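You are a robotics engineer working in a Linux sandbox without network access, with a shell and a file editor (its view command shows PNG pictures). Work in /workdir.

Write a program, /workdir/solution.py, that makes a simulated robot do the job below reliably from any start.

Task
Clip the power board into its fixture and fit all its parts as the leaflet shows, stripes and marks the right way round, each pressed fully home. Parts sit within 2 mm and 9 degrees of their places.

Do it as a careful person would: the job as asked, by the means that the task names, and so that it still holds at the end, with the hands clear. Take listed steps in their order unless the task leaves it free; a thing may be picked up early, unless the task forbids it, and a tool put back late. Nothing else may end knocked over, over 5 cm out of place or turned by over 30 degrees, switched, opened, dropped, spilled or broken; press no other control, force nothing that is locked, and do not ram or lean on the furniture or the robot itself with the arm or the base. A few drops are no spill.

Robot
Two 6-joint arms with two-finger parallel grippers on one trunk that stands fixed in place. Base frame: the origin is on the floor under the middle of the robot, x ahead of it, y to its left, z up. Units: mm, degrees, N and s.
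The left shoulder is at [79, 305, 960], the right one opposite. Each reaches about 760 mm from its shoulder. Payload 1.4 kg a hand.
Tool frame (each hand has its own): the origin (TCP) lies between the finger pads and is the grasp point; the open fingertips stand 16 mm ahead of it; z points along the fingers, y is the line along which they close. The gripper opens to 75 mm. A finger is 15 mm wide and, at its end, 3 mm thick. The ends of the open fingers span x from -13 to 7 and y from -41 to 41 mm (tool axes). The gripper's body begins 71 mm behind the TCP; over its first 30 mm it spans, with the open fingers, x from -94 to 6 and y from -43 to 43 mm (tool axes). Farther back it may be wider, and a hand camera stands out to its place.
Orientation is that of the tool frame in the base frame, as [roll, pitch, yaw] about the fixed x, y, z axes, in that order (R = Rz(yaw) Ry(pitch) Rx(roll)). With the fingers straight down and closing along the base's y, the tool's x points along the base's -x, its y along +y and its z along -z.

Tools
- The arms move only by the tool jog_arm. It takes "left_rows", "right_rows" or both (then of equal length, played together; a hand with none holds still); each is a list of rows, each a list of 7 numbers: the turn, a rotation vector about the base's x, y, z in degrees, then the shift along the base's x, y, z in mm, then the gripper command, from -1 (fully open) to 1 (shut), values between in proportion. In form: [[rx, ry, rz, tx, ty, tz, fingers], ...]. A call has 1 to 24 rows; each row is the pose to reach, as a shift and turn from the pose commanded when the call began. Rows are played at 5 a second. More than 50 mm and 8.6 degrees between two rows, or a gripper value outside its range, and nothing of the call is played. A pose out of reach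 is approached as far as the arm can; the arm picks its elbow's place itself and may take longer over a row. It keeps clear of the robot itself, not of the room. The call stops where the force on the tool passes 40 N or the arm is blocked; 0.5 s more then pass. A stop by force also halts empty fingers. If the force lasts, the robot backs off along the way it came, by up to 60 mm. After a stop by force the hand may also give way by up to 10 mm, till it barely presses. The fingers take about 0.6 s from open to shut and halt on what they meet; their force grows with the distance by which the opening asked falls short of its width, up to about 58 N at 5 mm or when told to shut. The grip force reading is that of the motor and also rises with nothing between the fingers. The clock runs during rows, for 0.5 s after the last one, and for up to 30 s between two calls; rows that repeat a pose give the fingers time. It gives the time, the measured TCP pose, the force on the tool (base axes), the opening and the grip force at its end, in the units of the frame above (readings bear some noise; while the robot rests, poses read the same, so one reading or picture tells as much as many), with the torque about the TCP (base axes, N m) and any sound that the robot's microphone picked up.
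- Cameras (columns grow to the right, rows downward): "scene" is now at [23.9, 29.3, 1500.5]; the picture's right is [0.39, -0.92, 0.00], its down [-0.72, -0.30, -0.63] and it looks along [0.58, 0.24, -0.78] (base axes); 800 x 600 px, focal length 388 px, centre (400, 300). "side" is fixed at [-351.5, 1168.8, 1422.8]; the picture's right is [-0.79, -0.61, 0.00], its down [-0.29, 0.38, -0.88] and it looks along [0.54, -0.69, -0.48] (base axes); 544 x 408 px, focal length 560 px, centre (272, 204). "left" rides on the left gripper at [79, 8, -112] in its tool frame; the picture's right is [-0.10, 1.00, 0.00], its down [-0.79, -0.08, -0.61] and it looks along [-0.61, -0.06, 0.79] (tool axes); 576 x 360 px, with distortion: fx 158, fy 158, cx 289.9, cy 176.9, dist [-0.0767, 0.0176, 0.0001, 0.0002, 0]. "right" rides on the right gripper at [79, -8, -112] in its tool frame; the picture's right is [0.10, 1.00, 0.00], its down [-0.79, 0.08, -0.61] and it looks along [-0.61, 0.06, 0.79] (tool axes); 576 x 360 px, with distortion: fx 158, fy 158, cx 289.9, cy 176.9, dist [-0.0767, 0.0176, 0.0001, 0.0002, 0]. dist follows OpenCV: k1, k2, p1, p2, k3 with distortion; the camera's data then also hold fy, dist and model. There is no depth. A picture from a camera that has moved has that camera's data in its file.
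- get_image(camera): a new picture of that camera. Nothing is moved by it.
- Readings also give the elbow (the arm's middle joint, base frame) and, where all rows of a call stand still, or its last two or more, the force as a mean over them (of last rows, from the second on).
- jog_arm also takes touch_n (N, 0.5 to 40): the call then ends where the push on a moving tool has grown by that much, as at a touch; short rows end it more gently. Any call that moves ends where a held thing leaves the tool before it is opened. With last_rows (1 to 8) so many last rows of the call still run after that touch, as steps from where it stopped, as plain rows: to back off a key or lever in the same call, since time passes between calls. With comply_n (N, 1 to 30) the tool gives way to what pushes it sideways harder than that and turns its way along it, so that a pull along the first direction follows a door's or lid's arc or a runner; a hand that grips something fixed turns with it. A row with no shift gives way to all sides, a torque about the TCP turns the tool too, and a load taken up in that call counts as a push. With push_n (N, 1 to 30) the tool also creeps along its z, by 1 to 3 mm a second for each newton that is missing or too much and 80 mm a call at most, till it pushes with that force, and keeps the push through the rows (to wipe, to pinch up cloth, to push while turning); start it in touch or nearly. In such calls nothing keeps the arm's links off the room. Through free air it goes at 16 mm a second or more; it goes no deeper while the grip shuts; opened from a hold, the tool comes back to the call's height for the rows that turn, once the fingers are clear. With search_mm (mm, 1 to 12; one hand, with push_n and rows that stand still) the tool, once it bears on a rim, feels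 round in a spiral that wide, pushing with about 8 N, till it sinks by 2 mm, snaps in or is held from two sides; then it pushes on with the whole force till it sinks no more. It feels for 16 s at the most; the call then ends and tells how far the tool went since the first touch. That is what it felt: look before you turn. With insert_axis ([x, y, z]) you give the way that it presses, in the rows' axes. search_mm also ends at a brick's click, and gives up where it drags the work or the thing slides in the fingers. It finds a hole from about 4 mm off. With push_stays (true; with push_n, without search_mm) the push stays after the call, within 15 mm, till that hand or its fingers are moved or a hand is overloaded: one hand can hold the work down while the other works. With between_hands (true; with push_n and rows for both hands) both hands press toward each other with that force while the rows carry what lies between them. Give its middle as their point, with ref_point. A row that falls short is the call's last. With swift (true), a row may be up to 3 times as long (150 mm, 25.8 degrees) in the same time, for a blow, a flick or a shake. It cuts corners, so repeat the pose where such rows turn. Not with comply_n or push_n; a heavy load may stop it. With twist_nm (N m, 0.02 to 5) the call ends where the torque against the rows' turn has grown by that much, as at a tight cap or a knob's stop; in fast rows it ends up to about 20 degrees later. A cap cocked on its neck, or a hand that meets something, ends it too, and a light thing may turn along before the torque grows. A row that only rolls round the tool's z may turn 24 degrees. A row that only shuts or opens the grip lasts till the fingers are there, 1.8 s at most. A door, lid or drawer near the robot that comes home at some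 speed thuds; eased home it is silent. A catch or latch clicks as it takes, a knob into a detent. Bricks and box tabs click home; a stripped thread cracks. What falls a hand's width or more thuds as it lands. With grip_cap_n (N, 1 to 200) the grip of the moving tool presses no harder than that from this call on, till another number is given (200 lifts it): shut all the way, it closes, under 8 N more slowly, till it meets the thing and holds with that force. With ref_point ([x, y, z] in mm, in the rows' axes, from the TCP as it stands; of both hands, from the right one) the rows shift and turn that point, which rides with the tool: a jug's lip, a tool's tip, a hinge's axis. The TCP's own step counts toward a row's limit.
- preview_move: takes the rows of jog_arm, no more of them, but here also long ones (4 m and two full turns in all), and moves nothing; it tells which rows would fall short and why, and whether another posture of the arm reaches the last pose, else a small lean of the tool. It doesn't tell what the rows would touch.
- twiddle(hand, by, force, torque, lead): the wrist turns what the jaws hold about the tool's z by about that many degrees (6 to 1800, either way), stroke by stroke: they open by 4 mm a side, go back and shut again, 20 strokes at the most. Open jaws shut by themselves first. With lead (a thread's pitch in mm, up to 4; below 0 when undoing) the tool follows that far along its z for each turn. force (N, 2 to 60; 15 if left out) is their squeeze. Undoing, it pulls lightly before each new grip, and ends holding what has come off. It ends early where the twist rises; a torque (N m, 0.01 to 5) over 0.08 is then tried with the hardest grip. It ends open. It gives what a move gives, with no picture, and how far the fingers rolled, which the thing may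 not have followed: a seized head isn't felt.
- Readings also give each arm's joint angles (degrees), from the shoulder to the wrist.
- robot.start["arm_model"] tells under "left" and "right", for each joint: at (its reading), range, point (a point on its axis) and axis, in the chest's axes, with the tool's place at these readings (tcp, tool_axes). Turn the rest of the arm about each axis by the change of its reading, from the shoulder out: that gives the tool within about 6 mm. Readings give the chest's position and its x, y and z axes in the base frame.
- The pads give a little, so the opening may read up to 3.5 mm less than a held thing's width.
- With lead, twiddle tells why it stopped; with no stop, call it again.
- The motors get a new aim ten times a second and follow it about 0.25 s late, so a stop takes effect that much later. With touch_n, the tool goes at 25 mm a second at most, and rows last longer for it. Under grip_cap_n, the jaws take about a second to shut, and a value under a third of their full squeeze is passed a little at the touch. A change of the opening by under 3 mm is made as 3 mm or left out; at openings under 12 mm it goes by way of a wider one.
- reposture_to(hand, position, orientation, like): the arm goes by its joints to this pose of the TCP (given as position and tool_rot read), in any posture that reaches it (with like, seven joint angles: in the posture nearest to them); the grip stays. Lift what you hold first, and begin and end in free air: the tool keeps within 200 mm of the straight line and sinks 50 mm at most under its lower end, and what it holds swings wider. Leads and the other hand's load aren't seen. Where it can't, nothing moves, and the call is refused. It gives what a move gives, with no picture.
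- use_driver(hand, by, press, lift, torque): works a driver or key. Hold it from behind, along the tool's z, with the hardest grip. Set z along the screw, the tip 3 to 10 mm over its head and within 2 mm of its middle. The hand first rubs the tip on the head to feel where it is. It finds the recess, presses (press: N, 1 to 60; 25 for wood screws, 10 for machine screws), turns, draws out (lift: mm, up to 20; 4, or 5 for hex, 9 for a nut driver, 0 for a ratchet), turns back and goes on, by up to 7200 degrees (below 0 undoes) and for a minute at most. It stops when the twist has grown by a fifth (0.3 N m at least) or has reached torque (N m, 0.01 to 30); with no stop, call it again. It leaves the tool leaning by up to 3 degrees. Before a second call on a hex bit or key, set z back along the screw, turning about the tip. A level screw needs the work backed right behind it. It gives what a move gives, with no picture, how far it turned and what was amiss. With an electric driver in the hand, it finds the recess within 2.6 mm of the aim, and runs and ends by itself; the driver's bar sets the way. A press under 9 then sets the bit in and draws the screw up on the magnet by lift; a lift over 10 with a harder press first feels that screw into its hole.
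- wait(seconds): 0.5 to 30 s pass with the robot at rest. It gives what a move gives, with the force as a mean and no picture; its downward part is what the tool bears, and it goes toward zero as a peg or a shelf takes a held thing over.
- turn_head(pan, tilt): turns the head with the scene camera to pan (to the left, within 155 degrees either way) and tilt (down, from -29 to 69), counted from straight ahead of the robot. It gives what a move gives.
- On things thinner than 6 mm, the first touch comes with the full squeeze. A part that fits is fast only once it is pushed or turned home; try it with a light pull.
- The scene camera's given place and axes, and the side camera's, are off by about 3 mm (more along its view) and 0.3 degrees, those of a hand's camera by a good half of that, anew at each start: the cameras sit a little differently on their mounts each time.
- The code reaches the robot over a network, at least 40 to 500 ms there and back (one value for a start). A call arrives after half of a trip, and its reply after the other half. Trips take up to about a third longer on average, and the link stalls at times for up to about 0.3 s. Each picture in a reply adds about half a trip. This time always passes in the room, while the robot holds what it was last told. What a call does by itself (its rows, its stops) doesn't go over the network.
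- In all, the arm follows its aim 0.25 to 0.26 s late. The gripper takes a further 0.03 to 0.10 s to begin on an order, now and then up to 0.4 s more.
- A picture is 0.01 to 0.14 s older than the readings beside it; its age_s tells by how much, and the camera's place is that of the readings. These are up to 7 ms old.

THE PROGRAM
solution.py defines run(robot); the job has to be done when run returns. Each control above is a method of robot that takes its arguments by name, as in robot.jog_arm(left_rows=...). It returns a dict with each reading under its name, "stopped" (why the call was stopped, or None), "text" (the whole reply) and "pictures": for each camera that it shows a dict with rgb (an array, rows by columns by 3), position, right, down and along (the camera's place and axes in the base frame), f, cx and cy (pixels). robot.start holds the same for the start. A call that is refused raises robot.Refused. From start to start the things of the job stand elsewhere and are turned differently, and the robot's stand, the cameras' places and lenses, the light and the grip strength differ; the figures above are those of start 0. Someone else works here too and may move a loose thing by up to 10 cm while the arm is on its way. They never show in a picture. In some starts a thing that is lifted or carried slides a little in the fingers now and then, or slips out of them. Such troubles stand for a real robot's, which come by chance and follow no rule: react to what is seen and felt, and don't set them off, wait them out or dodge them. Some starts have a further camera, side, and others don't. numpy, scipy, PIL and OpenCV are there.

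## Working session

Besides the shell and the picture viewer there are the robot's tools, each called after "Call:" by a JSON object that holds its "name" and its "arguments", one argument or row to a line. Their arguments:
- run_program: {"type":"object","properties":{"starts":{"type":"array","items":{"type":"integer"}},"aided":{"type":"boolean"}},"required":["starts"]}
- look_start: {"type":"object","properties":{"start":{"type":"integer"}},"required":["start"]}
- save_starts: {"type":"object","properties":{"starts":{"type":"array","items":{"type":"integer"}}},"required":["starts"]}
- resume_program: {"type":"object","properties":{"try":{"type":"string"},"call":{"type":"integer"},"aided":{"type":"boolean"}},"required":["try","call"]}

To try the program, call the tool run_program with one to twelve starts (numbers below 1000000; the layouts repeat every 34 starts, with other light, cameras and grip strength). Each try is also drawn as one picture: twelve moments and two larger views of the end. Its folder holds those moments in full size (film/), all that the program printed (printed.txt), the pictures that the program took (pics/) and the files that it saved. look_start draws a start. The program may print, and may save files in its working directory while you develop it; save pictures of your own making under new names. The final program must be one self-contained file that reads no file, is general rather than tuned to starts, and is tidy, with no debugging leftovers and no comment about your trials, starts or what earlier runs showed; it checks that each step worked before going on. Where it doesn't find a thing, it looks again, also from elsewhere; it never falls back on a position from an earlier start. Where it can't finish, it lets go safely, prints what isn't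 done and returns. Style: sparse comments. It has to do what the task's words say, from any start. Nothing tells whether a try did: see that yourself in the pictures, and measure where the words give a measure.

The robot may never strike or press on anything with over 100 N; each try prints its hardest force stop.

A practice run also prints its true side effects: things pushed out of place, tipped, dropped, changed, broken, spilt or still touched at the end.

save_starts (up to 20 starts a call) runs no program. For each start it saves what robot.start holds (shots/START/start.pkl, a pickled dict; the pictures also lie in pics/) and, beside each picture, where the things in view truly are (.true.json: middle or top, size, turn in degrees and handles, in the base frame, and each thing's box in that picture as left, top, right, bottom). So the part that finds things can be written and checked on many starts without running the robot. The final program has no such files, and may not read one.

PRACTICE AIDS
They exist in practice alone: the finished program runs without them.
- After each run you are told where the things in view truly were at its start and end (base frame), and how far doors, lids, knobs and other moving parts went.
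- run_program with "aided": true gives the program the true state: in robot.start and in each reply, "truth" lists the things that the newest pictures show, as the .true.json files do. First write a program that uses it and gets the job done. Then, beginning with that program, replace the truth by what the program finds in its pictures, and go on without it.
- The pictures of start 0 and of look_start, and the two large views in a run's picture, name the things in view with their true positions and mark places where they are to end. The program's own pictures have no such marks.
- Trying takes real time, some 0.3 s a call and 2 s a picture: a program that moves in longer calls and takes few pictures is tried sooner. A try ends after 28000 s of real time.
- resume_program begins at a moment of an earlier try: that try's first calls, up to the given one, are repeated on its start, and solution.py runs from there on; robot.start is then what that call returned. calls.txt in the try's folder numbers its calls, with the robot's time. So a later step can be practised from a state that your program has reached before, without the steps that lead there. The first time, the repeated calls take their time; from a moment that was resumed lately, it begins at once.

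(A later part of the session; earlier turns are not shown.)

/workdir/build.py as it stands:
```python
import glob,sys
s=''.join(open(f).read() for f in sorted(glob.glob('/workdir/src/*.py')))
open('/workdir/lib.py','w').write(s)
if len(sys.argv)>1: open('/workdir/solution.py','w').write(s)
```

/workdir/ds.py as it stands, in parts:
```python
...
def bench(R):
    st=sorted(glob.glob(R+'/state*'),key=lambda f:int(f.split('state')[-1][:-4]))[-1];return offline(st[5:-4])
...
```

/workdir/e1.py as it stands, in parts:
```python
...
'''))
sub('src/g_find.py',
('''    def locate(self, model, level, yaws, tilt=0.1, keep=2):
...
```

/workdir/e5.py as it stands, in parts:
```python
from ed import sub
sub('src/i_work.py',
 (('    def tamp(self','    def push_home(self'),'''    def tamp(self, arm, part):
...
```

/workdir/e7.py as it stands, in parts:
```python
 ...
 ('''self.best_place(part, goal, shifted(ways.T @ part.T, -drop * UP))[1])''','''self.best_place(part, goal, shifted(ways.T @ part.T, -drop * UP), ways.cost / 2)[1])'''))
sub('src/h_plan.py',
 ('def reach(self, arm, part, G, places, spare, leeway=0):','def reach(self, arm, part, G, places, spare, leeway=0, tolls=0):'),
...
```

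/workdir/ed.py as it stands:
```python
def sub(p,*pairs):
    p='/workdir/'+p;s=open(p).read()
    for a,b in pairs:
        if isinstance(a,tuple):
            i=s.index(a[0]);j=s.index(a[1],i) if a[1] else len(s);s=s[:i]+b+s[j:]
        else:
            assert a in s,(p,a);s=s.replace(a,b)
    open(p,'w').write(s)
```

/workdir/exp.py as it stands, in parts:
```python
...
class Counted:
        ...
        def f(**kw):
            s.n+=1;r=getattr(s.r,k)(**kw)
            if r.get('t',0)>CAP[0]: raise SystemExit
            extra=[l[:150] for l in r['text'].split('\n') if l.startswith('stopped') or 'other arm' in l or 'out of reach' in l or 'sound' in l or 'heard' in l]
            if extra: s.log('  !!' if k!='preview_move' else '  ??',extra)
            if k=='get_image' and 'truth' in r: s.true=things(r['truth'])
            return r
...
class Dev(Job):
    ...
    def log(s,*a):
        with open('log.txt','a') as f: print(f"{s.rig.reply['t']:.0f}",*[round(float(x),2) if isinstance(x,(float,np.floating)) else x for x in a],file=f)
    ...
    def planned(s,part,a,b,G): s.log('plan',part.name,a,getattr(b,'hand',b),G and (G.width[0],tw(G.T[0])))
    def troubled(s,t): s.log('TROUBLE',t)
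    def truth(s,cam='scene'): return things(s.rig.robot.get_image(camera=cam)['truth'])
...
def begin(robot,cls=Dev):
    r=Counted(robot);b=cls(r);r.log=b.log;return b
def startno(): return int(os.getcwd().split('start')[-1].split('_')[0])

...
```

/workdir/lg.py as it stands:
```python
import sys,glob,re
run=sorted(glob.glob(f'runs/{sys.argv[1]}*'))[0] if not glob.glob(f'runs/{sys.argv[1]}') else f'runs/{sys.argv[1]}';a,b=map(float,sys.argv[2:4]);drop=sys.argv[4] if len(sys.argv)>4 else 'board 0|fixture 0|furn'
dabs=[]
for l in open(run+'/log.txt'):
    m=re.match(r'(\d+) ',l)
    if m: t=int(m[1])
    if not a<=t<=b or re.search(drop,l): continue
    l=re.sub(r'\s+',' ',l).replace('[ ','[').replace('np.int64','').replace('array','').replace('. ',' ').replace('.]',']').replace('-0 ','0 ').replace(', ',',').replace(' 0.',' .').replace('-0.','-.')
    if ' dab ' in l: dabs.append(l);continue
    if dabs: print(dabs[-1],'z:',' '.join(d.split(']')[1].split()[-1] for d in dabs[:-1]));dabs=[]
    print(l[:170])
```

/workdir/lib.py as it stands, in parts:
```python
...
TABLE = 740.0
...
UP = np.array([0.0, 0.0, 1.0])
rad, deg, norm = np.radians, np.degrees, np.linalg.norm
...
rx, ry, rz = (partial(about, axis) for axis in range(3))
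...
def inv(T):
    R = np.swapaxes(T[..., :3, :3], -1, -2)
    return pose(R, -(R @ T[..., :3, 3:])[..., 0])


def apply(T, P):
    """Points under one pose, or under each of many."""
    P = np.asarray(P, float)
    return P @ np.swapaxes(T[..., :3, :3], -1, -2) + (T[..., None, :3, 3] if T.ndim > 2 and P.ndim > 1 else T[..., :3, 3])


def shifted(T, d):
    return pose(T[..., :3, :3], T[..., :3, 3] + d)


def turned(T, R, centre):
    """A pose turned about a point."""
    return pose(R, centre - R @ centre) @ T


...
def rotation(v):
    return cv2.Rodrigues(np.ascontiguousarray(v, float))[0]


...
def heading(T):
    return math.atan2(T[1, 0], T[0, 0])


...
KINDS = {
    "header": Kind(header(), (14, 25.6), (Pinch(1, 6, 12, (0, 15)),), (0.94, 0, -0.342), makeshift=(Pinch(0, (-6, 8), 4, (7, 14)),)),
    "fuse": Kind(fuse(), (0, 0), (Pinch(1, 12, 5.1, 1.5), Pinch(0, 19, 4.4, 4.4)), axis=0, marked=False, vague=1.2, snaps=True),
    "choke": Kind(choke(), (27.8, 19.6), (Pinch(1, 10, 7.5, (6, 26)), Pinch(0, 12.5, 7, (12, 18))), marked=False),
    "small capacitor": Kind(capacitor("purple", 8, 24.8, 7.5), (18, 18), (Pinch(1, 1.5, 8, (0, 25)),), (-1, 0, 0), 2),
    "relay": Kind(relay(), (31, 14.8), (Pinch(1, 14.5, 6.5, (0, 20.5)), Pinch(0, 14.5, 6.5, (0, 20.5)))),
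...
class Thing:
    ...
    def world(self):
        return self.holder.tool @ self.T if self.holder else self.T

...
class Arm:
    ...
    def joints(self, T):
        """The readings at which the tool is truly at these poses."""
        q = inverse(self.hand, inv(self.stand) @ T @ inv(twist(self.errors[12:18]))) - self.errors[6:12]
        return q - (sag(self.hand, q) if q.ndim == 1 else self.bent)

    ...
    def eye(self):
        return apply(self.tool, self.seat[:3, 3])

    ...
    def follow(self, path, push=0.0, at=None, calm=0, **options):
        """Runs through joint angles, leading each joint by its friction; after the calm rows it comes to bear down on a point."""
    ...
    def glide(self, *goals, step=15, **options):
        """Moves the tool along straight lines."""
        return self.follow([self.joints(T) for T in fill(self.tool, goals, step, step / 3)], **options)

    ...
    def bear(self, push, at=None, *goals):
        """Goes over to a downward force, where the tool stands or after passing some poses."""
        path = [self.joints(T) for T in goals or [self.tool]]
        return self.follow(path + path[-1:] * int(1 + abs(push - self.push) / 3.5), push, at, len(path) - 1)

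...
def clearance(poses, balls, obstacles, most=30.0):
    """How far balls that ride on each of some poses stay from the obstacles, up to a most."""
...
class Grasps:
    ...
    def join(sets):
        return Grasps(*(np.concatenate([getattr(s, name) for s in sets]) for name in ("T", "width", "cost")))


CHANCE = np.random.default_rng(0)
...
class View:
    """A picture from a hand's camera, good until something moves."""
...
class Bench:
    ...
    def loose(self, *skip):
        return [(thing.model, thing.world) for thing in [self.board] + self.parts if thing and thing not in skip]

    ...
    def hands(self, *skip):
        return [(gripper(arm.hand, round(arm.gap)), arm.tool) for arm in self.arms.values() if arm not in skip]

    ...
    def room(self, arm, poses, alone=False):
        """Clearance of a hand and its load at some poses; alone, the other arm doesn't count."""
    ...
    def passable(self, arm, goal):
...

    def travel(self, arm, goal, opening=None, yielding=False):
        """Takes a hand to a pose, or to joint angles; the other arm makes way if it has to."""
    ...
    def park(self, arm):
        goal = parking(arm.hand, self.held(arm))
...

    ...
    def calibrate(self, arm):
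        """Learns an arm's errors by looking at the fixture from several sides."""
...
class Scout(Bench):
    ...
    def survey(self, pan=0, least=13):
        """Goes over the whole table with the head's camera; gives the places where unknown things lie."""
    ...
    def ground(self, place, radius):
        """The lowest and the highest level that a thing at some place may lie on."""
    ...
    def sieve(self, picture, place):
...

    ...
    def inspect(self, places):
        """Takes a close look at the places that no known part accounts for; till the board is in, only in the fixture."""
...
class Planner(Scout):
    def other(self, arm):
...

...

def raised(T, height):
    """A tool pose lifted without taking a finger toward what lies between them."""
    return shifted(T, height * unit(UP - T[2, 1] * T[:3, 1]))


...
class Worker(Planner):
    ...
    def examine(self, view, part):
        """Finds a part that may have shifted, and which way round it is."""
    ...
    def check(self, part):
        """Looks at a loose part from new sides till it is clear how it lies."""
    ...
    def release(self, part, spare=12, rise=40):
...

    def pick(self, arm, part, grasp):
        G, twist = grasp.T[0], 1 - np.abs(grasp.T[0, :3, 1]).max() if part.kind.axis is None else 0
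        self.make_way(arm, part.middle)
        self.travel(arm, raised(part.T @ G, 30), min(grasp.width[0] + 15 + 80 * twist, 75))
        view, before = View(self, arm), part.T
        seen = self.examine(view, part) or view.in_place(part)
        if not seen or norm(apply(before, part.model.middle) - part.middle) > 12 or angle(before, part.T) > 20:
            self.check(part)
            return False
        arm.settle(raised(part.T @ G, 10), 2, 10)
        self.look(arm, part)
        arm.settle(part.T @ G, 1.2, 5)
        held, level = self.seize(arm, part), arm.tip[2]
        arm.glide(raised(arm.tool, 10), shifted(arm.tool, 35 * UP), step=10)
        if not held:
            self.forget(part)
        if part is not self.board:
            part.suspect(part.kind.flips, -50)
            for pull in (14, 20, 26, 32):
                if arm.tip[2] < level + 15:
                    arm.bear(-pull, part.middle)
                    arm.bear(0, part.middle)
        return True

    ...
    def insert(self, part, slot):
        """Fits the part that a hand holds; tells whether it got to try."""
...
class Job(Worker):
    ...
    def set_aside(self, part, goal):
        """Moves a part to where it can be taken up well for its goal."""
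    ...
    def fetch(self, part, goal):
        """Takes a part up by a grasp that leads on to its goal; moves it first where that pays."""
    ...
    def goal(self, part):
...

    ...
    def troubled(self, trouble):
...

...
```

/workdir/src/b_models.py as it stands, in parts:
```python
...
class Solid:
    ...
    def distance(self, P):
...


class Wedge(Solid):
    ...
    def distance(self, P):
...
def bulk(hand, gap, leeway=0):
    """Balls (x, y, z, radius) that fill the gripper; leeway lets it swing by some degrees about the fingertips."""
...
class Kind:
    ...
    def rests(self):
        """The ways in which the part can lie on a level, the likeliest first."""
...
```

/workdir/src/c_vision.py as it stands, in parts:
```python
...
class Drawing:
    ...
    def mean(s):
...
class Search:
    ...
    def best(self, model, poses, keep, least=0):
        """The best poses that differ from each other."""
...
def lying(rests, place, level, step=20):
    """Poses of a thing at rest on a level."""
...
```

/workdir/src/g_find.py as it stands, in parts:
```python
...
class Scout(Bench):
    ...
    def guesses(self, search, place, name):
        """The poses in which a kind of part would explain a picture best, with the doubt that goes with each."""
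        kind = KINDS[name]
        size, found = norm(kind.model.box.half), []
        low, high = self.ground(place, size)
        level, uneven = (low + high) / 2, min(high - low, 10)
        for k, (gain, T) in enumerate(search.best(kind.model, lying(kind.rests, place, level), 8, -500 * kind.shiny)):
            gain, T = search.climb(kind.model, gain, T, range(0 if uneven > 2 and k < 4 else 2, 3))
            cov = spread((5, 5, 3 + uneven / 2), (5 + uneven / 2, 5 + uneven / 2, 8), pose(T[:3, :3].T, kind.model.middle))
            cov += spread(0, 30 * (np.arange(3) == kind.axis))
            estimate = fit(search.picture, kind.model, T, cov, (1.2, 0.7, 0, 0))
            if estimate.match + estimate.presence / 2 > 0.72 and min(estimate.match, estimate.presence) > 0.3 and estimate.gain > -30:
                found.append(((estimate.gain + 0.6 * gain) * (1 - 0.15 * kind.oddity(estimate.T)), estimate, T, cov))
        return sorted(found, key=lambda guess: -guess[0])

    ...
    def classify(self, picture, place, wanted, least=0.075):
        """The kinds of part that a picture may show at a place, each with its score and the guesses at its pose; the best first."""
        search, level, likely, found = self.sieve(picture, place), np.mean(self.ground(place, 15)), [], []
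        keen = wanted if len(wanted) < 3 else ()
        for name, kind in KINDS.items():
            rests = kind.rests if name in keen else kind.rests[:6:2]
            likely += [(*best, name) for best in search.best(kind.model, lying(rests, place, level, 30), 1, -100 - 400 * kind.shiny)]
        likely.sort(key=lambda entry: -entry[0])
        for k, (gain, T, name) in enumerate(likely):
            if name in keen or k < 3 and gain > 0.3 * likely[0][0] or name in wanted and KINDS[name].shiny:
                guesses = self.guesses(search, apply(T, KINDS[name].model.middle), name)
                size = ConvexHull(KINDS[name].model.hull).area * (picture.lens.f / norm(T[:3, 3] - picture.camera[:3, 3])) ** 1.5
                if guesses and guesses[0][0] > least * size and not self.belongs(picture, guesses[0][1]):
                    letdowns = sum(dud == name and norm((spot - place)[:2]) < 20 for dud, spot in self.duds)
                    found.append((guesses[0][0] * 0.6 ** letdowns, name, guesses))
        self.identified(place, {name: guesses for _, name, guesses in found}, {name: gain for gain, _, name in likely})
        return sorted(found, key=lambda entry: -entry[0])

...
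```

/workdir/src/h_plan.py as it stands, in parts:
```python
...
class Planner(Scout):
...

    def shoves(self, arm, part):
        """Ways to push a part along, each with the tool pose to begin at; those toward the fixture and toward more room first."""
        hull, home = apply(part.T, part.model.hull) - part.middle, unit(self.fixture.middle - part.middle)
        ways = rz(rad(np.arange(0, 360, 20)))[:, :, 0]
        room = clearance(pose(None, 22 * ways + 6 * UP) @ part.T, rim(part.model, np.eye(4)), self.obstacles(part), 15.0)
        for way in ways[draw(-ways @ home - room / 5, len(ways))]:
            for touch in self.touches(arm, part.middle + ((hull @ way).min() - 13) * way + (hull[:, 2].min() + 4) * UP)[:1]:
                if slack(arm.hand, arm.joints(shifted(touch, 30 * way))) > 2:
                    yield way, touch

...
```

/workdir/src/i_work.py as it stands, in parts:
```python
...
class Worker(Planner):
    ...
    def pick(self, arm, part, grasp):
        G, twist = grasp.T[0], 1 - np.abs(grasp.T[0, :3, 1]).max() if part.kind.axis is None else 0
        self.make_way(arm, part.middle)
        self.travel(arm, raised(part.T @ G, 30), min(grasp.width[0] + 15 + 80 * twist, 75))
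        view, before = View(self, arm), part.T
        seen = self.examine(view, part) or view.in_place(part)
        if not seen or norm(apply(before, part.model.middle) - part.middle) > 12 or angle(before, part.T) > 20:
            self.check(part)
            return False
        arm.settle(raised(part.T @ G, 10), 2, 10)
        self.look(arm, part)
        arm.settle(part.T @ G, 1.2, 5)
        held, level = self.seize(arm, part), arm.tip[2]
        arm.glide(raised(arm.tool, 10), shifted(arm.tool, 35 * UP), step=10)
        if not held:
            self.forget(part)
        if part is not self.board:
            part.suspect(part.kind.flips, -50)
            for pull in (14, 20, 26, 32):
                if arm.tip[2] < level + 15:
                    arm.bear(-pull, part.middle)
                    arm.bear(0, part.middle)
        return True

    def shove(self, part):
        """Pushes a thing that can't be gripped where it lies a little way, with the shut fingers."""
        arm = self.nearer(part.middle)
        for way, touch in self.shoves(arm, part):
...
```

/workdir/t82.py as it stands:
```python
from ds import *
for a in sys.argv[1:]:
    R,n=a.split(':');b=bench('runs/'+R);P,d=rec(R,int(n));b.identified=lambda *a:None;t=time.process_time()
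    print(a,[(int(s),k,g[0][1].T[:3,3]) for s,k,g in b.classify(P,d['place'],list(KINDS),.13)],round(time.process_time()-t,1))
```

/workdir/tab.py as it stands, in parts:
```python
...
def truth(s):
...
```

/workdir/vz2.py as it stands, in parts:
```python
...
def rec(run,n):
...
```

```bash
cd /workdir && cat > t83.py <<'E'
from ds import *
for a in sys.argv[1:]:
    R,n=a.split(':');b=bench('runs/'+R);P,d=rec(R,int(n));k=KINDS['regulator'];place=d['place'];S=b.sieve(P,place);level=np.mean(b.ground(place,15))
    print(a,place,[t['centre'] for t in d['true'] if 'reg' in t['name']])
    for g,T in S.best(k.model,lying(k.rests[:6:2],place,level,30),3,-500): print(int(g),apply(T,k.model.middle),T[2,:3],deg(heading(T)))
    for g,T in S.best(k.model,lying(k.rests,place,level),8,-500): print('  ',int(g),apply(T,k.model.middle),T[2,:3],deg(heading(T)))
E
python t83.py 042_start13:29; python lg.py 040_start3 803 900 'board|weigh' | cut -c1-300 | head -20
```

```text
042_start13:29 [ 504.4 -377.7  756. ] [[512.0, -356.0, 754.0]]
-53 [ 482.6 -370.8  762.2] [1. 0. 0.] -30.00000000000003
-95 [ 481.8 -373.4  755.9] [0. 1. 0.] -120.00000000000004
-100 [ 481.8 -373.4  755.9] [0. 1. 0.] 59.99999999999999
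   32 [ 510.  -359.   755.9] [0. 1. 0.] 140.0
   25 [ 510.8 -358.1  755.9] [0. 1. 0.] -40.00000000000002
   -53 [ 482.6 -370.1  762.2] [-1.  0.  0.] -19.999999999999996
   -54 [ 482.6 -370.8  762.2] [1. 0. 0.] -19.999999999999996
   -55 [ 500.  -365.2  765.2] [ 0.  0. -1.] 140.0
   -83 [ 485.2 -355.7  762.2] [1. 0. 0.] 40.0
   -86 [ 492.1 -374.4  769. ] [0. 0. 1.] -40.00000000000002
   -86 [ 490.  -358.3  762.2] [-1.  0.  0.] 59.99999999999999
803 see 149 l fuse .9 180 .96 [0 0 1 -3 0 0] |T 0 0 0 y-180 t-118 
803 sits True [0 -.1 .6 -3.4 -.3 .1] (178,178) 
803 == 10 fit the choke call 387 cpu 185 MB 264 
806 see 150 l choke .79 367 .84 [0 0 -2 0 -1 0] |T 0 0 1 y0 t0 
806 plan choke .37 left ((15),([1.9,0 ,24.5,180 ,0 ,-3.1])) 
813 see 151 l choke .29 -81 .68 [0 0 0 0 0 0] |T 0 0 1 y0 t0 
813 see 152 l choke .35 -68 .65 [0 0 0 0 0 0] |T 0 0 1 y0 t0 
815 see 153 l choke .55 156 .81 [-1 0 0 0 2 0] |T 0 1 1 y0 t2 
815 plan choke .38 left ((15),([3.3,0 ,24.9,178.4,0 ,-24.1])) 
818 see 154 l choke .39 15 .75 [0 0 0 0 0 0] |T 0 1 1 y0 t2 
818 see 155 l choke .58 10 .7 [0 0 0 0 0 0] |T 0 1 1 y0 t2 
823 see 156 l choke .79 351 .83 [1 0 -1 0 -3 0] |T 0 0 1 y0 t1 
823 plan choke .37 left ((15),([1.9,0 ,24.5,180 ,0 ,-3.1])) 
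829 see 157 l choke .35 -56 .72 [0 0 0 0 0 0] |T 0 0 1 y0 t1 
829 see 158 l choke .4 -47 .7 [0 0 0 0 0 0] |T 0 0 1 y0 t1 
832 see 159 l choke .54 145 .81 [-1 0 0 0 2 0] |T 0 1 1 y0 t1 
832 plan choke .37 left ((15),([1.9,0 ,24.5,180 ,0 ,-3.1])) 
835 see 160 l choke .34 -44 .73 [0 0 0 0 0 0] |T 0 1 1 y0 t1 
835 see 161 l choke .36 -42 .7 [0 0 0 0 0 0] |T 0 1 1 y0 t1 
840 see 162 l choke .79 307 .82 [1 0 0 1 -2 0] |T 0 0 0 y0 t1 
```

```bash
cd /workdir && cat > e8.py <<'E'
from ed import sub
sub('src/g_find.py',('''lying(kind.rests, place, level), 8, -500''','''lying(kind.rests, place, level, 20 - 5 * kind.shiny), 8, -500'''),
('''                guesses = self.guesses(search, apply(T, KINDS[name].model.middle), name)''','''                guesses = self.guesses(search, apply(T, KINDS[name].model.middle) if gain > 0 else place, name)'''))
E
python e8.py; python build.py; python t82.py 042_start13:29; python lg.py 040_start24 520 640 'board|weigh' | cut -c1-200 | head -24; rm -f v/*; python - <<'E'
import sys;sys.path.insert(0,'/workdir')
from tab import truth
for t in truth(24):
    if any(k in t['name'] for k in('plate','header','three')): print(t['name'],t['centre'],t['yaw'],t['tilt'],t.get('size'))
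E
cat tl.py
```

```text
042_start13:29 [(1539, 'regulator', array([ 524.5, -342.7,  752.6]))] 5.8
522 ident 70 [356.7 -37.9] relay 595 m0.86 p0.78 | 
529 ident 71 [469.9 -245.1] header 659 m0.93 p0.95 | fuse 280 m0.84 p0.41 | 
529 == 8 fit the header call 209 cpu 129 MB 257 
538 see 72 r header .76 327 .9 [1 1 -3 4 0 0] |T 0 -2 1 y-1 t1 
542 see 73 r header .93 448 .96 [-1 1 0 0 -1 0] |T 1 -2 1 y-1 t1 
542 plan header 1.04 right ((24),([2.6,0 ,21.3,172.2,0 ,-52.3])) 
549 see 74 r header .87 132 .86 [0 -1 0 0 1 2] |T 0 -1 1 y1 t1 
551 see 75 r header .89 121 .91 [0 0 0 0 0 0] |T 1 -1 1 y1 t1 
554 seize right True 22.8 24 [0 .8 0 .1 0 -.2] 
575 see 78 l header .83 54 .84 [0 0 0 0 0 0] |T -1 0 0 y1 t0 
575 see 79 r header .87 51 .86 [0 0 0 0 1 0] |T -1 0 0 y1 t1 
575 see 80 r header .85 56 .86 [0 0 0 0 1 0] |T -1 0 0 y1 t1 
585 see 82 l header .82 112 .84 [1 -1 0 0 -1 0] |T -2 0 1 y0 t1 
585 see 83 r header .9 49 .61 [0 0 0 0 0 0] |T -2 0 1 y0 t2 
585 see 84 r header .9 49 .61 [0 0 0 0 0 0] |T -2 0 1 y0 t2 
594 see 87 l header .89 282 .97 [0 -1 1 0 0 0] |T -1 0 2 y-1 t0 
594 see 88 r header .63 -2 .86 [0 0 0 0 0 0] |T -1 0 2 y-1 t-1 
594 see 89 r header .59 48 .86 [0 0 0 0 0 0] |T -1 0 2 y-1 t-1 
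594 gauged [2.6 .1 20.9 172.4 -.8 -51.6] moved [0.2 0 .4 .2 .1 .5] 
594 plan header .35 inf None 
608 see 91 r header .5 24 .9 |T -9 4 4 y1 t-1 
608 see 92 r header .41 -7 .84 |T -9 4 4 y1 t-1 
608 shift 1.8 
signal header [471.0, -248.0, 754.0] -145.0 0 [14.0, 24.0, 20.0]
three-way terminal [354.0, 193.0, 756.0] 105.0 0 [30.0, 14.0, 24.0]
narrow kitting plate [354.0, 232.0, 744.0] -93.0 0 [240.0, 64.0, 9.0]
# tl.py RUN x y r n0 n1 count : crops of a board place over time
from vz2 import *
run=sys.argv[1];x,y,r,n0,n1,count=map(int,sys.argv[2:8]);R=glob.glob(f'runs/{run}')[0];out=[]
for n in range(n0,n1):
    if not os.path.exists(f:=f'{R}/fit{n:03d}.pkl'): continue
    d=pickle.load(open(f,'rb'))
    if d['name']=='board' and d['match']>.5:
        c=apply(d['T'],(x,y,12));P=apply(inv(d['camera']),c)
        if P[2]<190 and abs(P[0])<P[2] and abs(P[1])<.8*P[2]: out.append((n,c,P[2]))
ims=[]
for k in sorted(set(np.linspace(0,len(out)-1,count).astype(int))):
    n,c,far=out[k];i=crop(rec(run,n)[0],c,int(158*r/far),200,.7);cv2.putText(i,f'{n}',(2,12),0,.45,(0,255,255),1);ims.append(i)
mont(ims,'v/'+(sys.argv[8:]+['a'])[0]+'.png',5,1)
```

```bash
cd /workdir && cat > e8.py <<'E'
from ed import sub
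sub('src/i_work.py',('''        arm.glide(raised(arm.tool, 10), shifted(arm.tool, 35 * UP), step=10)
        if not held:''','''        if held and part.model.legs and part.world[2, 2] > 0.99 and part.world[2, 3] > TABLE + 7:
            self.ease_out(part)
        arm.glide(raised(arm.tool, 10), shifted(arm.tool, 35 * UP), step=10)
        if not held:'''),
('''    def pick(self, arm, part, grasp):''','''    def ease_out(self, part):
        """Rocks a part as it is lifted off its base, so that its pins don't bind in the holes that they may stand in."""
        arm, base = part.holder, part.world[:3, 3]
        tilts = [rotation(rad(ROCK) * rz(k * math.pi / 3)[0]) for k in range(46)] + [np.eye(3)]
        arm.follow([arm.joints(shifted(turned(arm.tool, R, base), 0.18 * k * UP)) for k, R in enumerate(tilts)])

    def pick(self, arm, part, grasp):'''),('''def raised(T, height):''','''ROCK = 3


def raised(T, height):'''))
sub('exp.py',('''    def troubled(s,t): s.log('TROUBLE',t)''','''    def troubled(s,t): s.log('TROUBLE',t,'@'+'.'.join(f.name for f in traceback.extract_tb(t.__traceback__)[-4:-1]))'''))
E
python e8.py; python build.py; cat > solution.py <<'E'
import sys; sys.path.insert(0,'/workdir')
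from exp import *
import lib
def run(robot):
    b=begin(robot);lib.ROCK={24:0,58:2,92:3.5,126:5}[startno()]
    b.survey()
    for arm in b.arms.values(): b.park(b.other(arm));b.calibrate(arm)
    b.mounted=True
    for name,pl in (('header',(471,-248,750)),('three-way terminal',(354,193,750))):
        b.inspect([np.array(pl,float)]);p=b.parts[-1];b.check(p);b.log('base',p.T[2,2:]);b.fetch(p,b.goal(p));v=View(b,p.holder);b.examine(v,p)
        print(name,[(t['name'][:6],t['centre'],t['tilt']) for t in v.true if 'plate' in t['name']])
        b.release(p);b.parts.remove(p)
E
```

```text
(no output)
```

Call:
{"name": "run_program", "arguments": {
  "starts": [24,58,92,126],
  "aided": true
}}

```text
start 24: the program ran to its end; ended at 185 s after 78 calls; force stops 0; side effects: none; picture: runs/044_start24/film.png
truly, at the start (base frame, mm): power board middle [548.0, 269.0, 766.0], turned -100.0 degrees; signal header middle [471.0, -248.0, 754.0], turned -145.0 degrees; small capacitor middle [684.0, -143.0, 748.0], turned -175.0 degrees; small capacitor middle [639.0, -121.0, 748.0], turned 177.0 degrees; board relay middle [365.0, -41.0, 753.0], turned 137.0 degrees; board relay middle [523.0, -32.0, 754.0], turned -55.0 degrees; ring choke middle [343.0, 410.0, 756.0], turned -163.0 degrees; transformer middle [607.0, -380.0, 762.0], turned 135.0 degrees; three-way terminal middle [354.0, 193.0, 756.0], turned 105.0 degrees; four-way terminal middle [377.0, -130.0, 747.0], turned 148.0 degrees; large capacitor middle [417.0, 559.0, 752.0], turned -113.0 degrees; large capacitor middle [509.0, 34.0, 754.0], turned -176.0 degrees; finned regulator middle [385.0, -334.0, 751.0], turned 52.0 degrees; cartridge fuse middle [356.0, 58.0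, 745.0], turned 33.0 degrees; narrow kitting plate middle [354.0, 232.0, 744.0], turned -93.0 degrees; front left swing clip middle [469.0, 145.0, 759.0], turned to 0.0 degrees (shut 0.0, open 90.0)
truly, at the end (base frame, mm): power board middle [548.0, 269.0, 766.0], turned -100.0 degrees; signal header middle [446.0, -240.0, 762.0], turned -146.0 degrees; small capacitor middle [684.0, -143.0, 748.0], turned -175.0 degrees; small capacitor middle [639.0, -121.0, 748.0], turned 177.0 degrees; board relay middle [365.0, -41.0, 753.0], turned 137.0 degrees; board relay middle [523.0, -32.0, 754.0], turned -55.0 degrees; ring choke middle [343.0, 410.0, 756.0], turned -163.0 degrees; transformer middle [580.0, -379.0, 767.0], turned 144.0 degrees; three-way terminal middle [354.0, 192.0, 756.0], turned 105.0 degrees; four-way terminal middle [377.0, -130.0, 747.0], turned 148.0 degrees; large capacitor middle [417.0, 559.0, 752.0], turned -113.0 degrees; large capacitor middle [509.0, 34.0, 754.0], turned -176.0 degrees; finned regulator middle [385.0, -334.0, 751.0], turned 52.0 degrees; cartridge fuse middle [356.0, 58.0, 745.0], turned 33.0 degrees; wide kitting plate middle [506.0, -264.0, 759.0], turned -86.0 degrees; narrow kitting plate middle [354.0, 231.0, 744.0], turned -93.0 degrees
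truly, parts that move: front left swing clip turns from 0 (shut) to 90 (open) degrees: 0 at the start, 0 to 0 on the way, 0 at the end; front right swing clip turns from 0 (shut) to 90 (open) degrees: 0 at the start, 0 to 0 on the way, 0 at the end; back right swing clip turns from 0 (shut) to 90 (open) degrees: 0 at the start, 0 to 0 on the way, 0 at the end; back left swing clip turns from 0 (shut) to 90 (open) degrees: 0 at the start, 0 to 0 on the way, 0 at the end
header [('wide k', [507.0, -275.0, 767.0], 6)]
three-way terminal [('narrow', [352.0, 232.0, 785.0], 2), ('wide k', [506.0, -264.0, 759.0], 6)]

start 58: the program ran to its end; ended at 148 s after 71 calls; force stops 0; side effects: none; picture: runs/044_start58/film.png
truly, at the start (base frame, mm): power board middle [548.0, 269.0, 766.0], turned -100.0 degrees; signal header middle [471.0, -248.0, 754.0], turned -145.0 degrees; small capacitor middle [684.0, -143.0, 748.0], turned -175.0 degrees; small capacitor middle [639.0, -121.0, 748.0], turned 177.0 degrees; board relay middle [365.0, -41.0, 753.0], turned 137.0 degrees; board relay middle [523.0, -32.0, 754.0], turned -55.0 degrees; ring choke middle [343.0, 410.0, 756.0], turned -163.0 degrees; transformer middle [607.0, -380.0, 762.0], turned 135.0 degrees; three-way terminal middle [354.0, 193.0, 756.0], turned 105.0 degrees; four-way terminal middle [377.0, -130.0, 747.0], turned 148.0 degrees; large capacitor middle [417.0, 559.0, 752.0], turned -113.0 degrees; large capacitor middle [509.0, 34.0, 754.0], turned -176.0 degrees; finned regulator middle [385.0, -334.0, 751.0], turned 52.0 degrees; cartridge fuse middle [356.0, 58.0, 745.0], turned 33.0 degrees; narrow kitting plate middle [354.0, 232.0, 744.0], turned -93.0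 degrees; front left swing clip middle [469.0, 145.0, 759.0], turned to 0.0 degrees (shut 0.0, open 90.0)
truly, at the end (base frame, mm): power board middle [548.0, 269.0, 766.0], turned -100.0 degrees; signal header middle [453.0, -237.0, 762.0], turned -145.0 degrees; small capacitor middle [684.0, -143.0, 748.0], turned -175.0 degrees; small capacitor middle [639.0, -121.0, 748.0], turned 177.0 degrees; board relay middle [365.0, -41.0, 753.0], turned 137.0 degrees; board relay middle [523.0, -32.0, 754.0], turned -55.0 degrees; ring choke middle [343.0, 410.0, 756.0], turned -163.0 degrees; transformer middle [590.0, -373.0, 767.0], turned 145.0 degrees; three-way terminal middle [348.0, 196.0, 756.0], turned 104.0 degrees; four-way terminal middle [377.0, -130.0, 747.0], turned 148.0 degrees; large capacitor middle [417.0, 559.0, 752.0], turned -113.0 degrees; large capacitor middle [509.0, 34.0, 754.0], turned -176.0 degrees; finned regulator middle [385.0, -334.0, 751.0], turned 52.0 degrees; cartridge fuse middle [356.0, 58.0, 745.0], turned 33.0 degrees; wide kitting plate middle [513.0, -260.0, 758.0], turned -85.0 degrees; narrow kitting plate middle [349.0, 235.0, 744.0], turned -93.0 degrees
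truly, parts that move: front left swing clip turns from 0 (shut) to 90 (open) degrees: 0 at the start, 0 to 0 on the way, 0 at the end; back left swing clip turns from 0 (shut) to 90 (open) degrees: 0 at the start, 0 to 0 on the way, 0 at the end; front right swing clip turns from 0 (shut) to 90 (open) degrees: 0 at the start, 0 to 0 on the way, 0 at the end; back right swing clip turns from 0 (shut) to 90 (open) degrees: 0 at the start, 0 to 0 on the way, 0 at the end
header [('wide k', [509.0, -278.0, 768.0], 6)]
three-way terminal [('narrow', [349.0, 235.0, 782.0], 3), ('wide k', [513.0, -260.0, 758.0], 5)]

start 92: the program ran to its end; ended at 165 s after 74 calls; force stops 0; side effects: none; picture: runs/044_start92/film.png
truly, at the start (base frame, mm): power board middle [548.0, 269.0, 766.0], turned -100.0 degrees; signal header middle [471.0, -248.0, 754.0], turned -145.0 degrees; small capacitor middle [684.0, -143.0, 748.0], turned -175.0 degrees; small capacitor middle [639.0, -121.0, 748.0], turned 177.0 degrees; board relay middle [365.0, -41.0, 753.0], turned 137.0 degrees; board relay middle [523.0, -32.0, 754.0], turned -55.0 degrees; ring choke middle [343.0, 410.0, 756.0], turned -163.0 degrees; transformer middle [607.0, -380.0, 762.0], turned 135.0 degrees; three-way terminal middle [354.0, 193.0, 756.0], turned 105.0 degrees; four-way terminal middle [377.0, -130.0, 747.0], turned 148.0 degrees; large capacitor middle [417.0, 559.0, 752.0], turned -113.0 degrees; large capacitor middle [509.0, 34.0, 754.0], turned -176.0 degrees; finned regulator middle [385.0, -334.0, 751.0], turned 52.0 degrees; cartridge fuse middle [356.0, 58.0, 745.0], turned 33.0 degrees; front right swing clip middle [500.0, -71.0, 759.0], turned to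 0.0 degrees (shut 0.0, open 90.0); narrow kitting plate middle [354.0, 232.0, 744.0], turned -93.0 degrees
truly, at the end (base frame, mm): power board middle [548.0, 269.0, 766.0], turned -100.0 degrees; signal header middle [442.0, -239.0, 762.0], turned -147.0 degrees; small capacitor middle [684.0, -143.0, 748.0], turned -175.0 degrees; small capacitor middle [639.0, -121.0, 748.0], turned 177.0 degrees; board relay middle [365.0, -41.0, 753.0], turned 137.0 degrees; board relay middle [523.0, -32.0, 754.0], turned -55.0 degrees; ring choke middle [343.0, 410.0, 756.0], turned -163.0 degrees; transformer middle [573.0, -380.0, 767.0], turned 143.0 degrees; three-way terminal middle [346.0, 196.0, 756.0], turned 105.0 degrees; four-way terminal middle [377.0, -130.0, 747.0], turned 148.0 degrees; large capacitor middle [417.0, 559.0, 752.0], turned -113.0 degrees; large capacitor middle [509.0, 34.0, 754.0], turned -176.0 degrees; finned regulator middle [385.0, -334.0, 751.0], turned 52.0 degrees; cartridge fuse middle [356.0, 58.0, 745.0], turned 33.0 degrees; wide kitting plate middle [501.0, -264.0, 759.0], turned -87.0 degrees; narrow kitting plate middle [346.0, 236.0, 744.0], turned -93.0 degrees
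truly, parts that move: front right swing clip turns from 0 (shut) to 90 (open) degrees: 0 at the start, 0 to 0 on the way, 0 at the end; back right swing clip turns from 0 (shut) to 90 (open) degrees: 0 at the start, 0 to 0 on the way, 0 at the end; front left swing clip turns from 0 (shut) to 90 (open) degrees: 0 at the start, 0 to 0 on the way, 0 at the end; back left swing clip turns from 0 (shut) to 90 (open) degrees: 0 at the start, 0 to 0 on the way, 0 at the end
header [('wide k', [508.0, -273.0, 768.0], 6)]
three-way terminal [('narrow', [347.0, 236.0, 783.0], 4), ('wide k', [501.0, -264.0, 759.0], 5)]

start 126: the program ran to its end; ended at 163 s after 76 calls; force stops 0; side effects: none; picture: runs/044_start126/film.png
truly, at the start (base frame, mm): power board middle [548.0, 269.0, 766.0], turned -100.0 degrees; signal header middle [471.0, -248.0, 754.0], turned -145.0 degrees; small capacitor middle [684.0, -143.0, 748.0], turned -175.0 degrees; small capacitor middle [639.0, -121.0, 748.0], turned 177.0 degrees; board relay middle [365.0, -41.0, 753.0], turned 137.0 degrees; board relay middle [523.0, -32.0, 754.0], turned -55.0 degrees; ring choke middle [343.0, 410.0, 756.0], turned -163.0 degrees; transformer middle [607.0, -380.0, 762.0], turned 135.0 degrees; three-way terminal middle [354.0, 193.0, 756.0], turned 105.0 degrees; four-way terminal middle [377.0, -130.0, 747.0], turned 148.0 degrees; large capacitor middle [417.0, 559.0, 752.0], turned -113.0 degrees; large capacitor middle [509.0, 34.0, 754.0], turned -176.0 degrees; finned regulator middle [385.0, -334.0, 751.0], turned 52.0 degrees; cartridge fuse middle [356.0, 58.0, 745.0], turned 33.0 degrees; narrow kitting plate middle [354.0, 232.0, 744.0], turned -93.0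 degrees; front left swing clip middle [469.0, 145.0, 759.0], turned to 0.0 degrees (shut 0.0, open 90.0)
truly, at the end (base frame, mm): power board middle [548.0, 269.0, 766.0], turned -100.0 degrees; signal header middle [449.0, -240.0, 762.0], turned -145.0 degrees; small capacitor middle [684.0, -143.0, 748.0], turned -175.0 degrees; small capacitor middle [639.0, -121.0, 748.0], turned 177.0 degrees; board relay middle [365.0, -41.0, 753.0], turned 137.0 degrees; board relay middle [523.0, -32.0, 754.0], turned -55.0 degrees; ring choke middle [343.0, 410.0, 756.0], turned -163.0 degrees; transformer middle [586.0, -378.0, 767.0], turned 144.0 degrees; three-way terminal middle [345.0, 197.0, 756.0], turned 106.0 degrees; four-way terminal middle [377.0, -130.0, 747.0], turned 148.0 degrees; large capacitor middle [417.0, 559.0, 752.0], turned -113.0 degrees; large capacitor middle [509.0, 34.0, 754.0], turned -176.0 degrees; finned regulator middle [385.0, -334.0, 751.0], turned 52.0 degrees; cartridge fuse middle [356.0, 58.0, 745.0], turned 33.0 degrees; wide kitting plate middle [509.0, -263.0, 758.0], turned -85.0 degrees; narrow kitting plate middle [344.0, 237.0, 744.0], turned -92.0 degrees
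truly, parts that move: front left swing clip turns from 0 (shut) to 90 (open) degrees: 0 at the start, 0 to 0 on the way, 0 at the end; back left swing clip turns from 0 (shut) to 90 (open) degrees: 0 at the start, 0 to 0 on the way, 0 at the end; front right swing clip turns from 0 (shut) to 90 (open) degrees: 0 at the start, 0 to 0 on the way, 0 at the end; back right swing clip turns from 0 (shut) to 90 (open) degrees: 0 at the start, 0 to 0 on the way, 0 at the end
header [('wide k', [510.0, -274.0, 770.0], 6)]
three-way terminal [('narrow', [348.0, 235.0, 786.0], 5), ('wide k', [509.0, -263.0, 758.0], 5)]
```

```bash
cd /workdir && cat > e8.py <<'E'
from ed import sub
sub('src/i_work.py',('''        if held and part.model.legs and part.world[2, 2] > 0.99 and part.world[2, 3] > TABLE + 7:
            self.ease_out(part)
''','''        helper = held and self.hold_plate(part)
'''),
(('''    def ease_out(''','''    def pick(self'''),'''    def hold_plate(self, part):
        """Where a gripped part stands in the holes of a plate, holds that down with the other hand, and gives that hand."""
        helper = self.other(part.holder)
        for touch in self.footholds(helper, part):
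            self.travel(helper, shifted(touch, 25 * UP), 10)
            helper.bear(14, None, *[shifted(touch, z * UP) for z in (15, 8, 4, 2, 0, -2)])
            return helper

'''),('''ROCK = 3


''',''),
('''                    arm.bear(0, part.middle)
        return True
''','''                    arm.bear(0, part.middle)
        if helper:
            helper.bear(0)
            helper.glide(shifted(helper.tool, 30 * UP), step=10)
        return True
'''))
sub('src/h_plan.py',('''    def shoves(self''','''    def footholds(self, arm, part):
        """Tool poses with the fingertips on the plate that a part's pins are stuck in, if they are; those near it first."""
        for model, T in self.furniture:
            if part.model.legs and part.world[2, 2] > 0.99 and model.distance(apply(inv(T) @ part.world, (0, 0, -2.5))) < 0:
                spots = apply(T, CHANCE.uniform(-1, 1, (150, 3)) * (model.box.half - 12) * (1, 1, 0) + 11 * UP)
                for spot in spots[np.argsort(2 * norm(spots - part.middle, axis=1) + norm(spots - T[:3, 3], axis=1))]:
                    touches = self.touches(arm, spot)
                    for touch in touches[clearance(touches, bulk(arm.hand, 10), self.hands(arm) + self.loose()) > 15][:3]:
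                        if self.room(arm, shifted(touch, 25 * UP)[None])[0] > 10 and self.passable(arm, arm.joints(shifted(touch, 25 * UP))):
                            yield touch

    def shoves(self'''))
E
python e8.py; python build.py; cat > solution.py <<'E'
import sys; sys.path.insert(0,'/workdir')
from exp import *
def run(robot):
    b=begin(robot)
    b.survey()
    for arm in b.arms.values(): b.park(b.other(arm));b.calibrate(arm)
    b.mounted=True
    if startno()%34==24:
      for name,pl in (('transformer',(607,-380,750)),('header',(471,-248,750)),('three-way terminal',(354,193,750))):
        b.inspect([np.array(pl,float)]);p=b.parts[-1];b.check(p);b.log('base',p.T[2,2:]);b.fetch(p,b.goal(p));v=View(b,p.holder);b.examine(v,p)
        print(name,[(t['name'][:6],t['centre'],t['tilt']) for t in v.true if 'plate' in t['name']])
        b.set_aside(p,b.goal(p))
    else:
      for pl in ((712,-151,750),(666,-98,750)):
        b.inspect([np.array(pl,float)])
      for p in b.parts[::-1]:
        a=p.middle;b.shove(p);print(p.name,a,p.middle)
E
```

```text
(no output)
```

Call:
{"name": "run_program", "arguments": {
  "starts": [24,58,12],
  "aided": true
}}

```text
start 24: the program crashed; ended at 358 s after 152 calls; force stops 0; side effects: pb mains is still touched; picture: runs/045_start24/film.png
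truly, at the start (base frame, mm): power board middle [548.0, 269.0, 766.0], turned -100.0 degrees; signal header middle [471.0, -248.0, 754.0], turned -145.0 degrees; small capacitor middle [684.0, -143.0, 748.0], turned -175.0 degrees; small capacitor middle [639.0, -121.0, 748.0], turned 177.0 degrees; board relay middle [365.0, -41.0, 753.0], turned 137.0 degrees; board relay middle [523.0, -32.0, 754.0], turned -55.0 degrees; ring choke middle [343.0, 410.0, 756.0], turned -163.0 degrees; transformer middle [607.0, -380.0, 762.0], turned 135.0 degrees; three-way terminal middle [354.0, 193.0, 756.0], turned 105.0 degrees; four-way terminal middle [377.0, -130.0, 747.0], turned 148.0 degrees; large capacitor middle [417.0, 559.0, 752.0], turned -113.0 degrees; large capacitor middle [509.0, 34.0, 754.0], turned -176.0 degrees; finned regulator middle [385.0, -334.0, 751.0], turned 52.0 degrees; cartridge fuse middle [356.0, 58.0, 745.0], turned 33.0 degrees; narrow kitting plate middle [354.0, 232.0, 744.0], turned -93.0 degrees; front left swing clip middle [469.0, 145.0, 759.0], turned to 0.0 degrees (shut 0.0, open 90.0)
truly, at the end (base frame, mm): power board middle [548.0, 269.0, 766.0], turned -100.0 degrees; signal header middle [644.0, -115.0, 767.0], turned 21.0 degrees; small capacitor middle [684.0, -143.0, 748.0], turned -175.0 degrees; small capacitor middle [627.0, -139.0, 748.0], turned 173.0 degrees; board relay middle [376.0, -96.0, 746.0], turned 150.0 degrees; board relay middle [523.0, -32.0, 754.0], turned -55.0 degrees; ring choke middle [343.0, 410.0, 756.0], turned -163.0 degrees; transformer middle [402.0, -76.0, 759.0], turned 149.0 degrees; three-way terminal middle [411.0, -97.0, 797.0], turned -60.0 degrees; four-way terminal middle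 [377.0, -130.0, 747.0], turned 148.0 degrees; large capacitor middle [417.0, 559.0, 752.0], turned -113.0 degrees; large capacitor middle [509.0, 34.0, 754.0], turned -176.0 degrees; finned regulator middle [385.0, -335.0, 751.0], turned 49.0 degrees; cartridge fuse middle [356.0, 58.0, 745.0], turned 33.0 degrees; narrow kitting plate middle [422.0, -136.0, 786.0], turned 103.0 degrees; front right swing clip middle [500.0, -71.0, 759.0], turned to 0.2 degrees (shut 0.0, open 90.0)
truly, parts that move: front left swing clip turns from 0 (shut) to 90 (open) degrees: 0 at the start, 0 to 0 on the way, 0 at the end; front right swing clip turns from 0 (shut) to 90 (open) degrees: 0 at the start, 0 to 0.2 on the way, 0.2 at the end; back right swing clip turns from 0 (shut) to 90 (open) degrees: 0 at the start, 0 to 0 on the way, 0 at the end; back left swing clip turns from 0 (shut) to 90 (open) degrees: 0 at the start, 0 to 0 on the way, 0 at the end
transformer []
header []
three-way terminal [('narrow', [351.0, 232.0, 778.0], 1)]
Traceback (most recent call last):
  File "solution.py", line 12, in run
    b.set_aside(p,b.goal(p))
    ~~~~~~~~~~~^^^^^^^^^^^^^
  File "/workdir/lib.py", line 2755, in set_aside
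    return self.put_down(part, self.best_place(part, goal, shifted(ways.T @ part.T, -drop * UP), ways.cost / 2)[1])
           ~~~~~~~~~~~~~^^^^^^^^^^^^^^^^^^^^^^^^^^^^^^^^^^^^^^^^^^^^^^^^^^^^^^^^^^^^^^^^^^^^^^^^^^^^^^^^^^^^^^^^^^^
  File "/workdir/lib.py", line 2538, in put_down
    self.travel(arm, shifted(place, 25 * UP) @ inv(part.T))
    ~~~~~~~~~~~^^^^^^^^^^^^^^^^^^^^^^^^^^^^^^^^^^^^^^^^^^^^
  File "/workdir/lib.py", line 1726, in travel
    return arm.settle(arm.poses(goal), 3)
           ~~~~~~~~~~^^^^^^^^^^^^^^^^^^^^
  File "/workdir/lib.py", line 1313, in settle
    raise Trouble(f"the {self.hand} hand doesn't get to where it should")
lib.Trouble: the left hand doesn't get to where it should

start 58: the program crashed; ended at 125 s after 60 calls; force stops 0; side effects: pb pad2 tipped; pb pad2 on the floor; pb header on the floor; pb transformer on the floor; picture: runs/045_start58/film.png
truly, at the start (base frame, mm): power board middle [548.0, 269.0, 766.0], turned -100.0 degrees; signal header middle [471.0, -248.0, 754.0], turned -145.0 degrees; small capacitor middle [684.0, -143.0, 748.0], turned -175.0 degrees; small capacitor middle [639.0, -121.0, 748.0], turned 177.0 degrees; board relay middle [365.0, -41.0, 753.0], turned 137.0 degrees; board relay middle [523.0, -32.0, 754.0], turned -55.0 degrees; ring choke middle [343.0, 410.0, 756.0], turned -163.0 degrees; transformer middle [607.0, -380.0, 762.0], turned 135.0 degrees; three-way terminal middle [354.0, 193.0, 756.0], turned 105.0 degrees; four-way terminal middle [377.0, -130.0, 747.0], turned 148.0 degrees; large capacitor middle [417.0, 559.0, 752.0], turned -113.0 degrees; large capacitor middle [509.0, 34.0, 754.0], turned -176.0 degrees; finned regulator middle [385.0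, -334.0, 751.0], turned 52.0 degrees; cartridge fuse middle [356.0, 58.0, 745.0], turned 33.0 degrees; narrow kitting plate middle [354.0, 232.0, 744.0], turned -93.0 degrees; front left swing clip middle [469.0, 145.0, 759.0], turned to 0.0 degrees (shut 0.0, open 90.0)
truly, at the end (base frame, mm): 
truly, parts that move: front left swing clip turns from 0 (shut) to 90 (open) degrees: 0 at the start, 0 to 0 on the way, 0 at the end; back left swing clip turns from 0 (shut) to 90 (open) degrees: 0 at the start, 0 to 0 on the way, 0 at the end; front right swing clip turns from 0 (shut) to 90 (open) degrees: 0 at the start, 0 to 0 on the way, 0 at the end; back right swing clip turns from 0 (shut) to 90 (open) degrees: 0 at the start, 0 to 0 on the way, 0 at the end
Traceback (most recent call last):
  File "solution.py", line 10, in run
    b.inspect([np.array(pl,float)]);p=b.parts[-1];b.check(p);b.log('base',p.T[2,2:]);b.fetch(p,b.goal(p));v=View(b,p.holder);b.examine(v,p)
                                                                                     ~~~~~~~^^^^^^^^^^^^^
  File "/workdir/lib.py", line 2765, in fetch
    self.set_aside(part, goal)
    ~~~~~~~~~~~~~~^^^^^^^^^^^^
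  File "/workdir/lib.py", line 2755, in set_aside
    return self.put_down(part, self.best_place(part, goal, shifted(ways.T @ part.T, -drop * UP), ways.cost / 2)[1])
           ~~~~~~~~~~~~~^^^^^^^^^^^^^^^^^^^^^^^^^^^^^^^^^^^^^^^^^^^^^^^^^^^^^^^^^^^^^^^^^^^^^^^^^^^^^^^^^^^^^^^^^^^
  File "/workdir/lib.py", line 2544, in put_down
    self.check(part)
    ~~~~~~~~~~^^^^^^
  File "/workdir/lib.py", line 2404, in check
    self.forget(part)
    ~~~~~~~~~~~^^^^^^
  File "/workdir/lib.py", line 2533, in forget
    raise Trouble(f"the {part.name} is not where it was")
lib.Trouble: the transformer is not where it was

start 12: the program crashed; ended at 120 s after 52 calls; force stops 0; side effects: none; picture: runs/045_start12/film.png
truly, at the start (base frame, mm): power board middle [517.0, 380.0, 762.0], turned 48.0 degrees; signal header middle [712.0, -151.0, 746.0], turned 108.0 degrees; small capacitor middle [491.0, -29.0, 749.0], turned 16.0 degrees; small capacitor middle [479.0, -123.0, 748.0], turned -75.0 degrees; board relay middle [402.0, -291.0, 753.0], turned 106.0 degrees; board relay middle [539.0, -15.0, 748.0], turned 117.0 degrees; ring choke middle [292.0, 25.0, 756.0], turned -111.0 degrees; transformer middle [653.0, 60.0, 759.0], turned -93.0 degrees; three-way terminal middle [610.0, 181.0, 747.0], turned 71.0 degrees; four-way terminal middle [352.0, -235.0, 747.0], turned 0.0 degrees; large capacitor middle [356.0, -2.0, 752.0], turned 53.0 degrees; large capacitor middle [403.0, -132.0, 752.0], turned 47.0 degrees; finned regulator middle [669.0, -96.0, 751.0], turned -13.0 degrees; cartridge fuse middle [659.0, -367.0, 745.0], turned 56.0 degrees; front left swing clip middle [434.0, 149.0, 759.0], turned to 0.0 degrees (shut 0.0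, open 90.0); back left swing clip middle [496.0, 162.0, 759.0], turned to 0.0 degrees (shut 0.0, open 90.0)
truly, at the end (base frame, mm): power board middle [517.0, 380.0, 762.0], turned 48.0 degrees; signal header middle [712.0, -151.0, 746.0], turned 108.0 degrees; small capacitor middle [491.0, -29.0, 749.0], turned 16.0 degrees; small capacitor middle [479.0, -123.0, 748.0], turned -75.0 degrees; board relay middle [402.0, -291.0, 753.0], turned 106.0 degrees; board relay middle [539.0, -15.0, 748.0], turned 117.0 degrees; ring choke middle [292.0, 25.0, 756.0], turned -111.0 degrees; transformer middle [653.0, 60.0, 759.0], turned -93.0 degrees; three-way terminal middle [610.0, 181.0, 747.0], turned 71.0 degrees; four-way terminal middle [352.0, -235.0, 747.0], turned 0.0 degrees; large capacitor middle [356.0, -2.0, 752.0], turned 53.0 degrees; large capacitor middle [403.0, -132.0, 752.0], turned 47.0 degrees; finned regulator middle [660.0, -77.0, 751.0], turned -3.0 degrees; cartridge fuse middle [659.0, -367.0, 745.0], turned 56.0 degrees; back right swing clip middle [539.0, -52.0, 759.0], turned to 0.0 degrees (shut 0.0, open 90.0); power board leaflet middle [820.0, 32.0, 873.0], turned -77.0 degrees
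truly, parts that move: front left swing clip turns from 0 (shut) to 90 (open) degrees: 0 at the start, 0 to 0 on the way, 0 at the end; back left swing clip turns from 0 (shut) to 90 (open) degrees: 0 at the start, 0 to 0 on the way, 0 at the end; front right swing clip turns from 0 (shut) to 90 (open) degrees: 0 at the start, 0 to 0 on the way, 0 at the end; back right swing clip turns from 0 (shut) to 90 (open) degrees: 0 at the start, 0 to 0 on the way, 0 at the end
Traceback (most recent call last):
  File "solution.py", line 17, in run
    a=p.middle;b.shove(p);print(p.name,a,p.middle)
               ~~~~~~~^^^
  File "/workdir/lib.py", line 2524, in shove
    return self.check(part)
           ~~~~~~~~~~^^^^^^
  File "/workdir/lib.py", line 2404, in check
    self.forget(part)
    ~~~~~~~~~~~^^^^^^
  File "/workdir/lib.py", line 2533, in forget
    raise Trouble(f"the {part.name} is not where it was")
lib.Trouble: the regulator is not where it was
```

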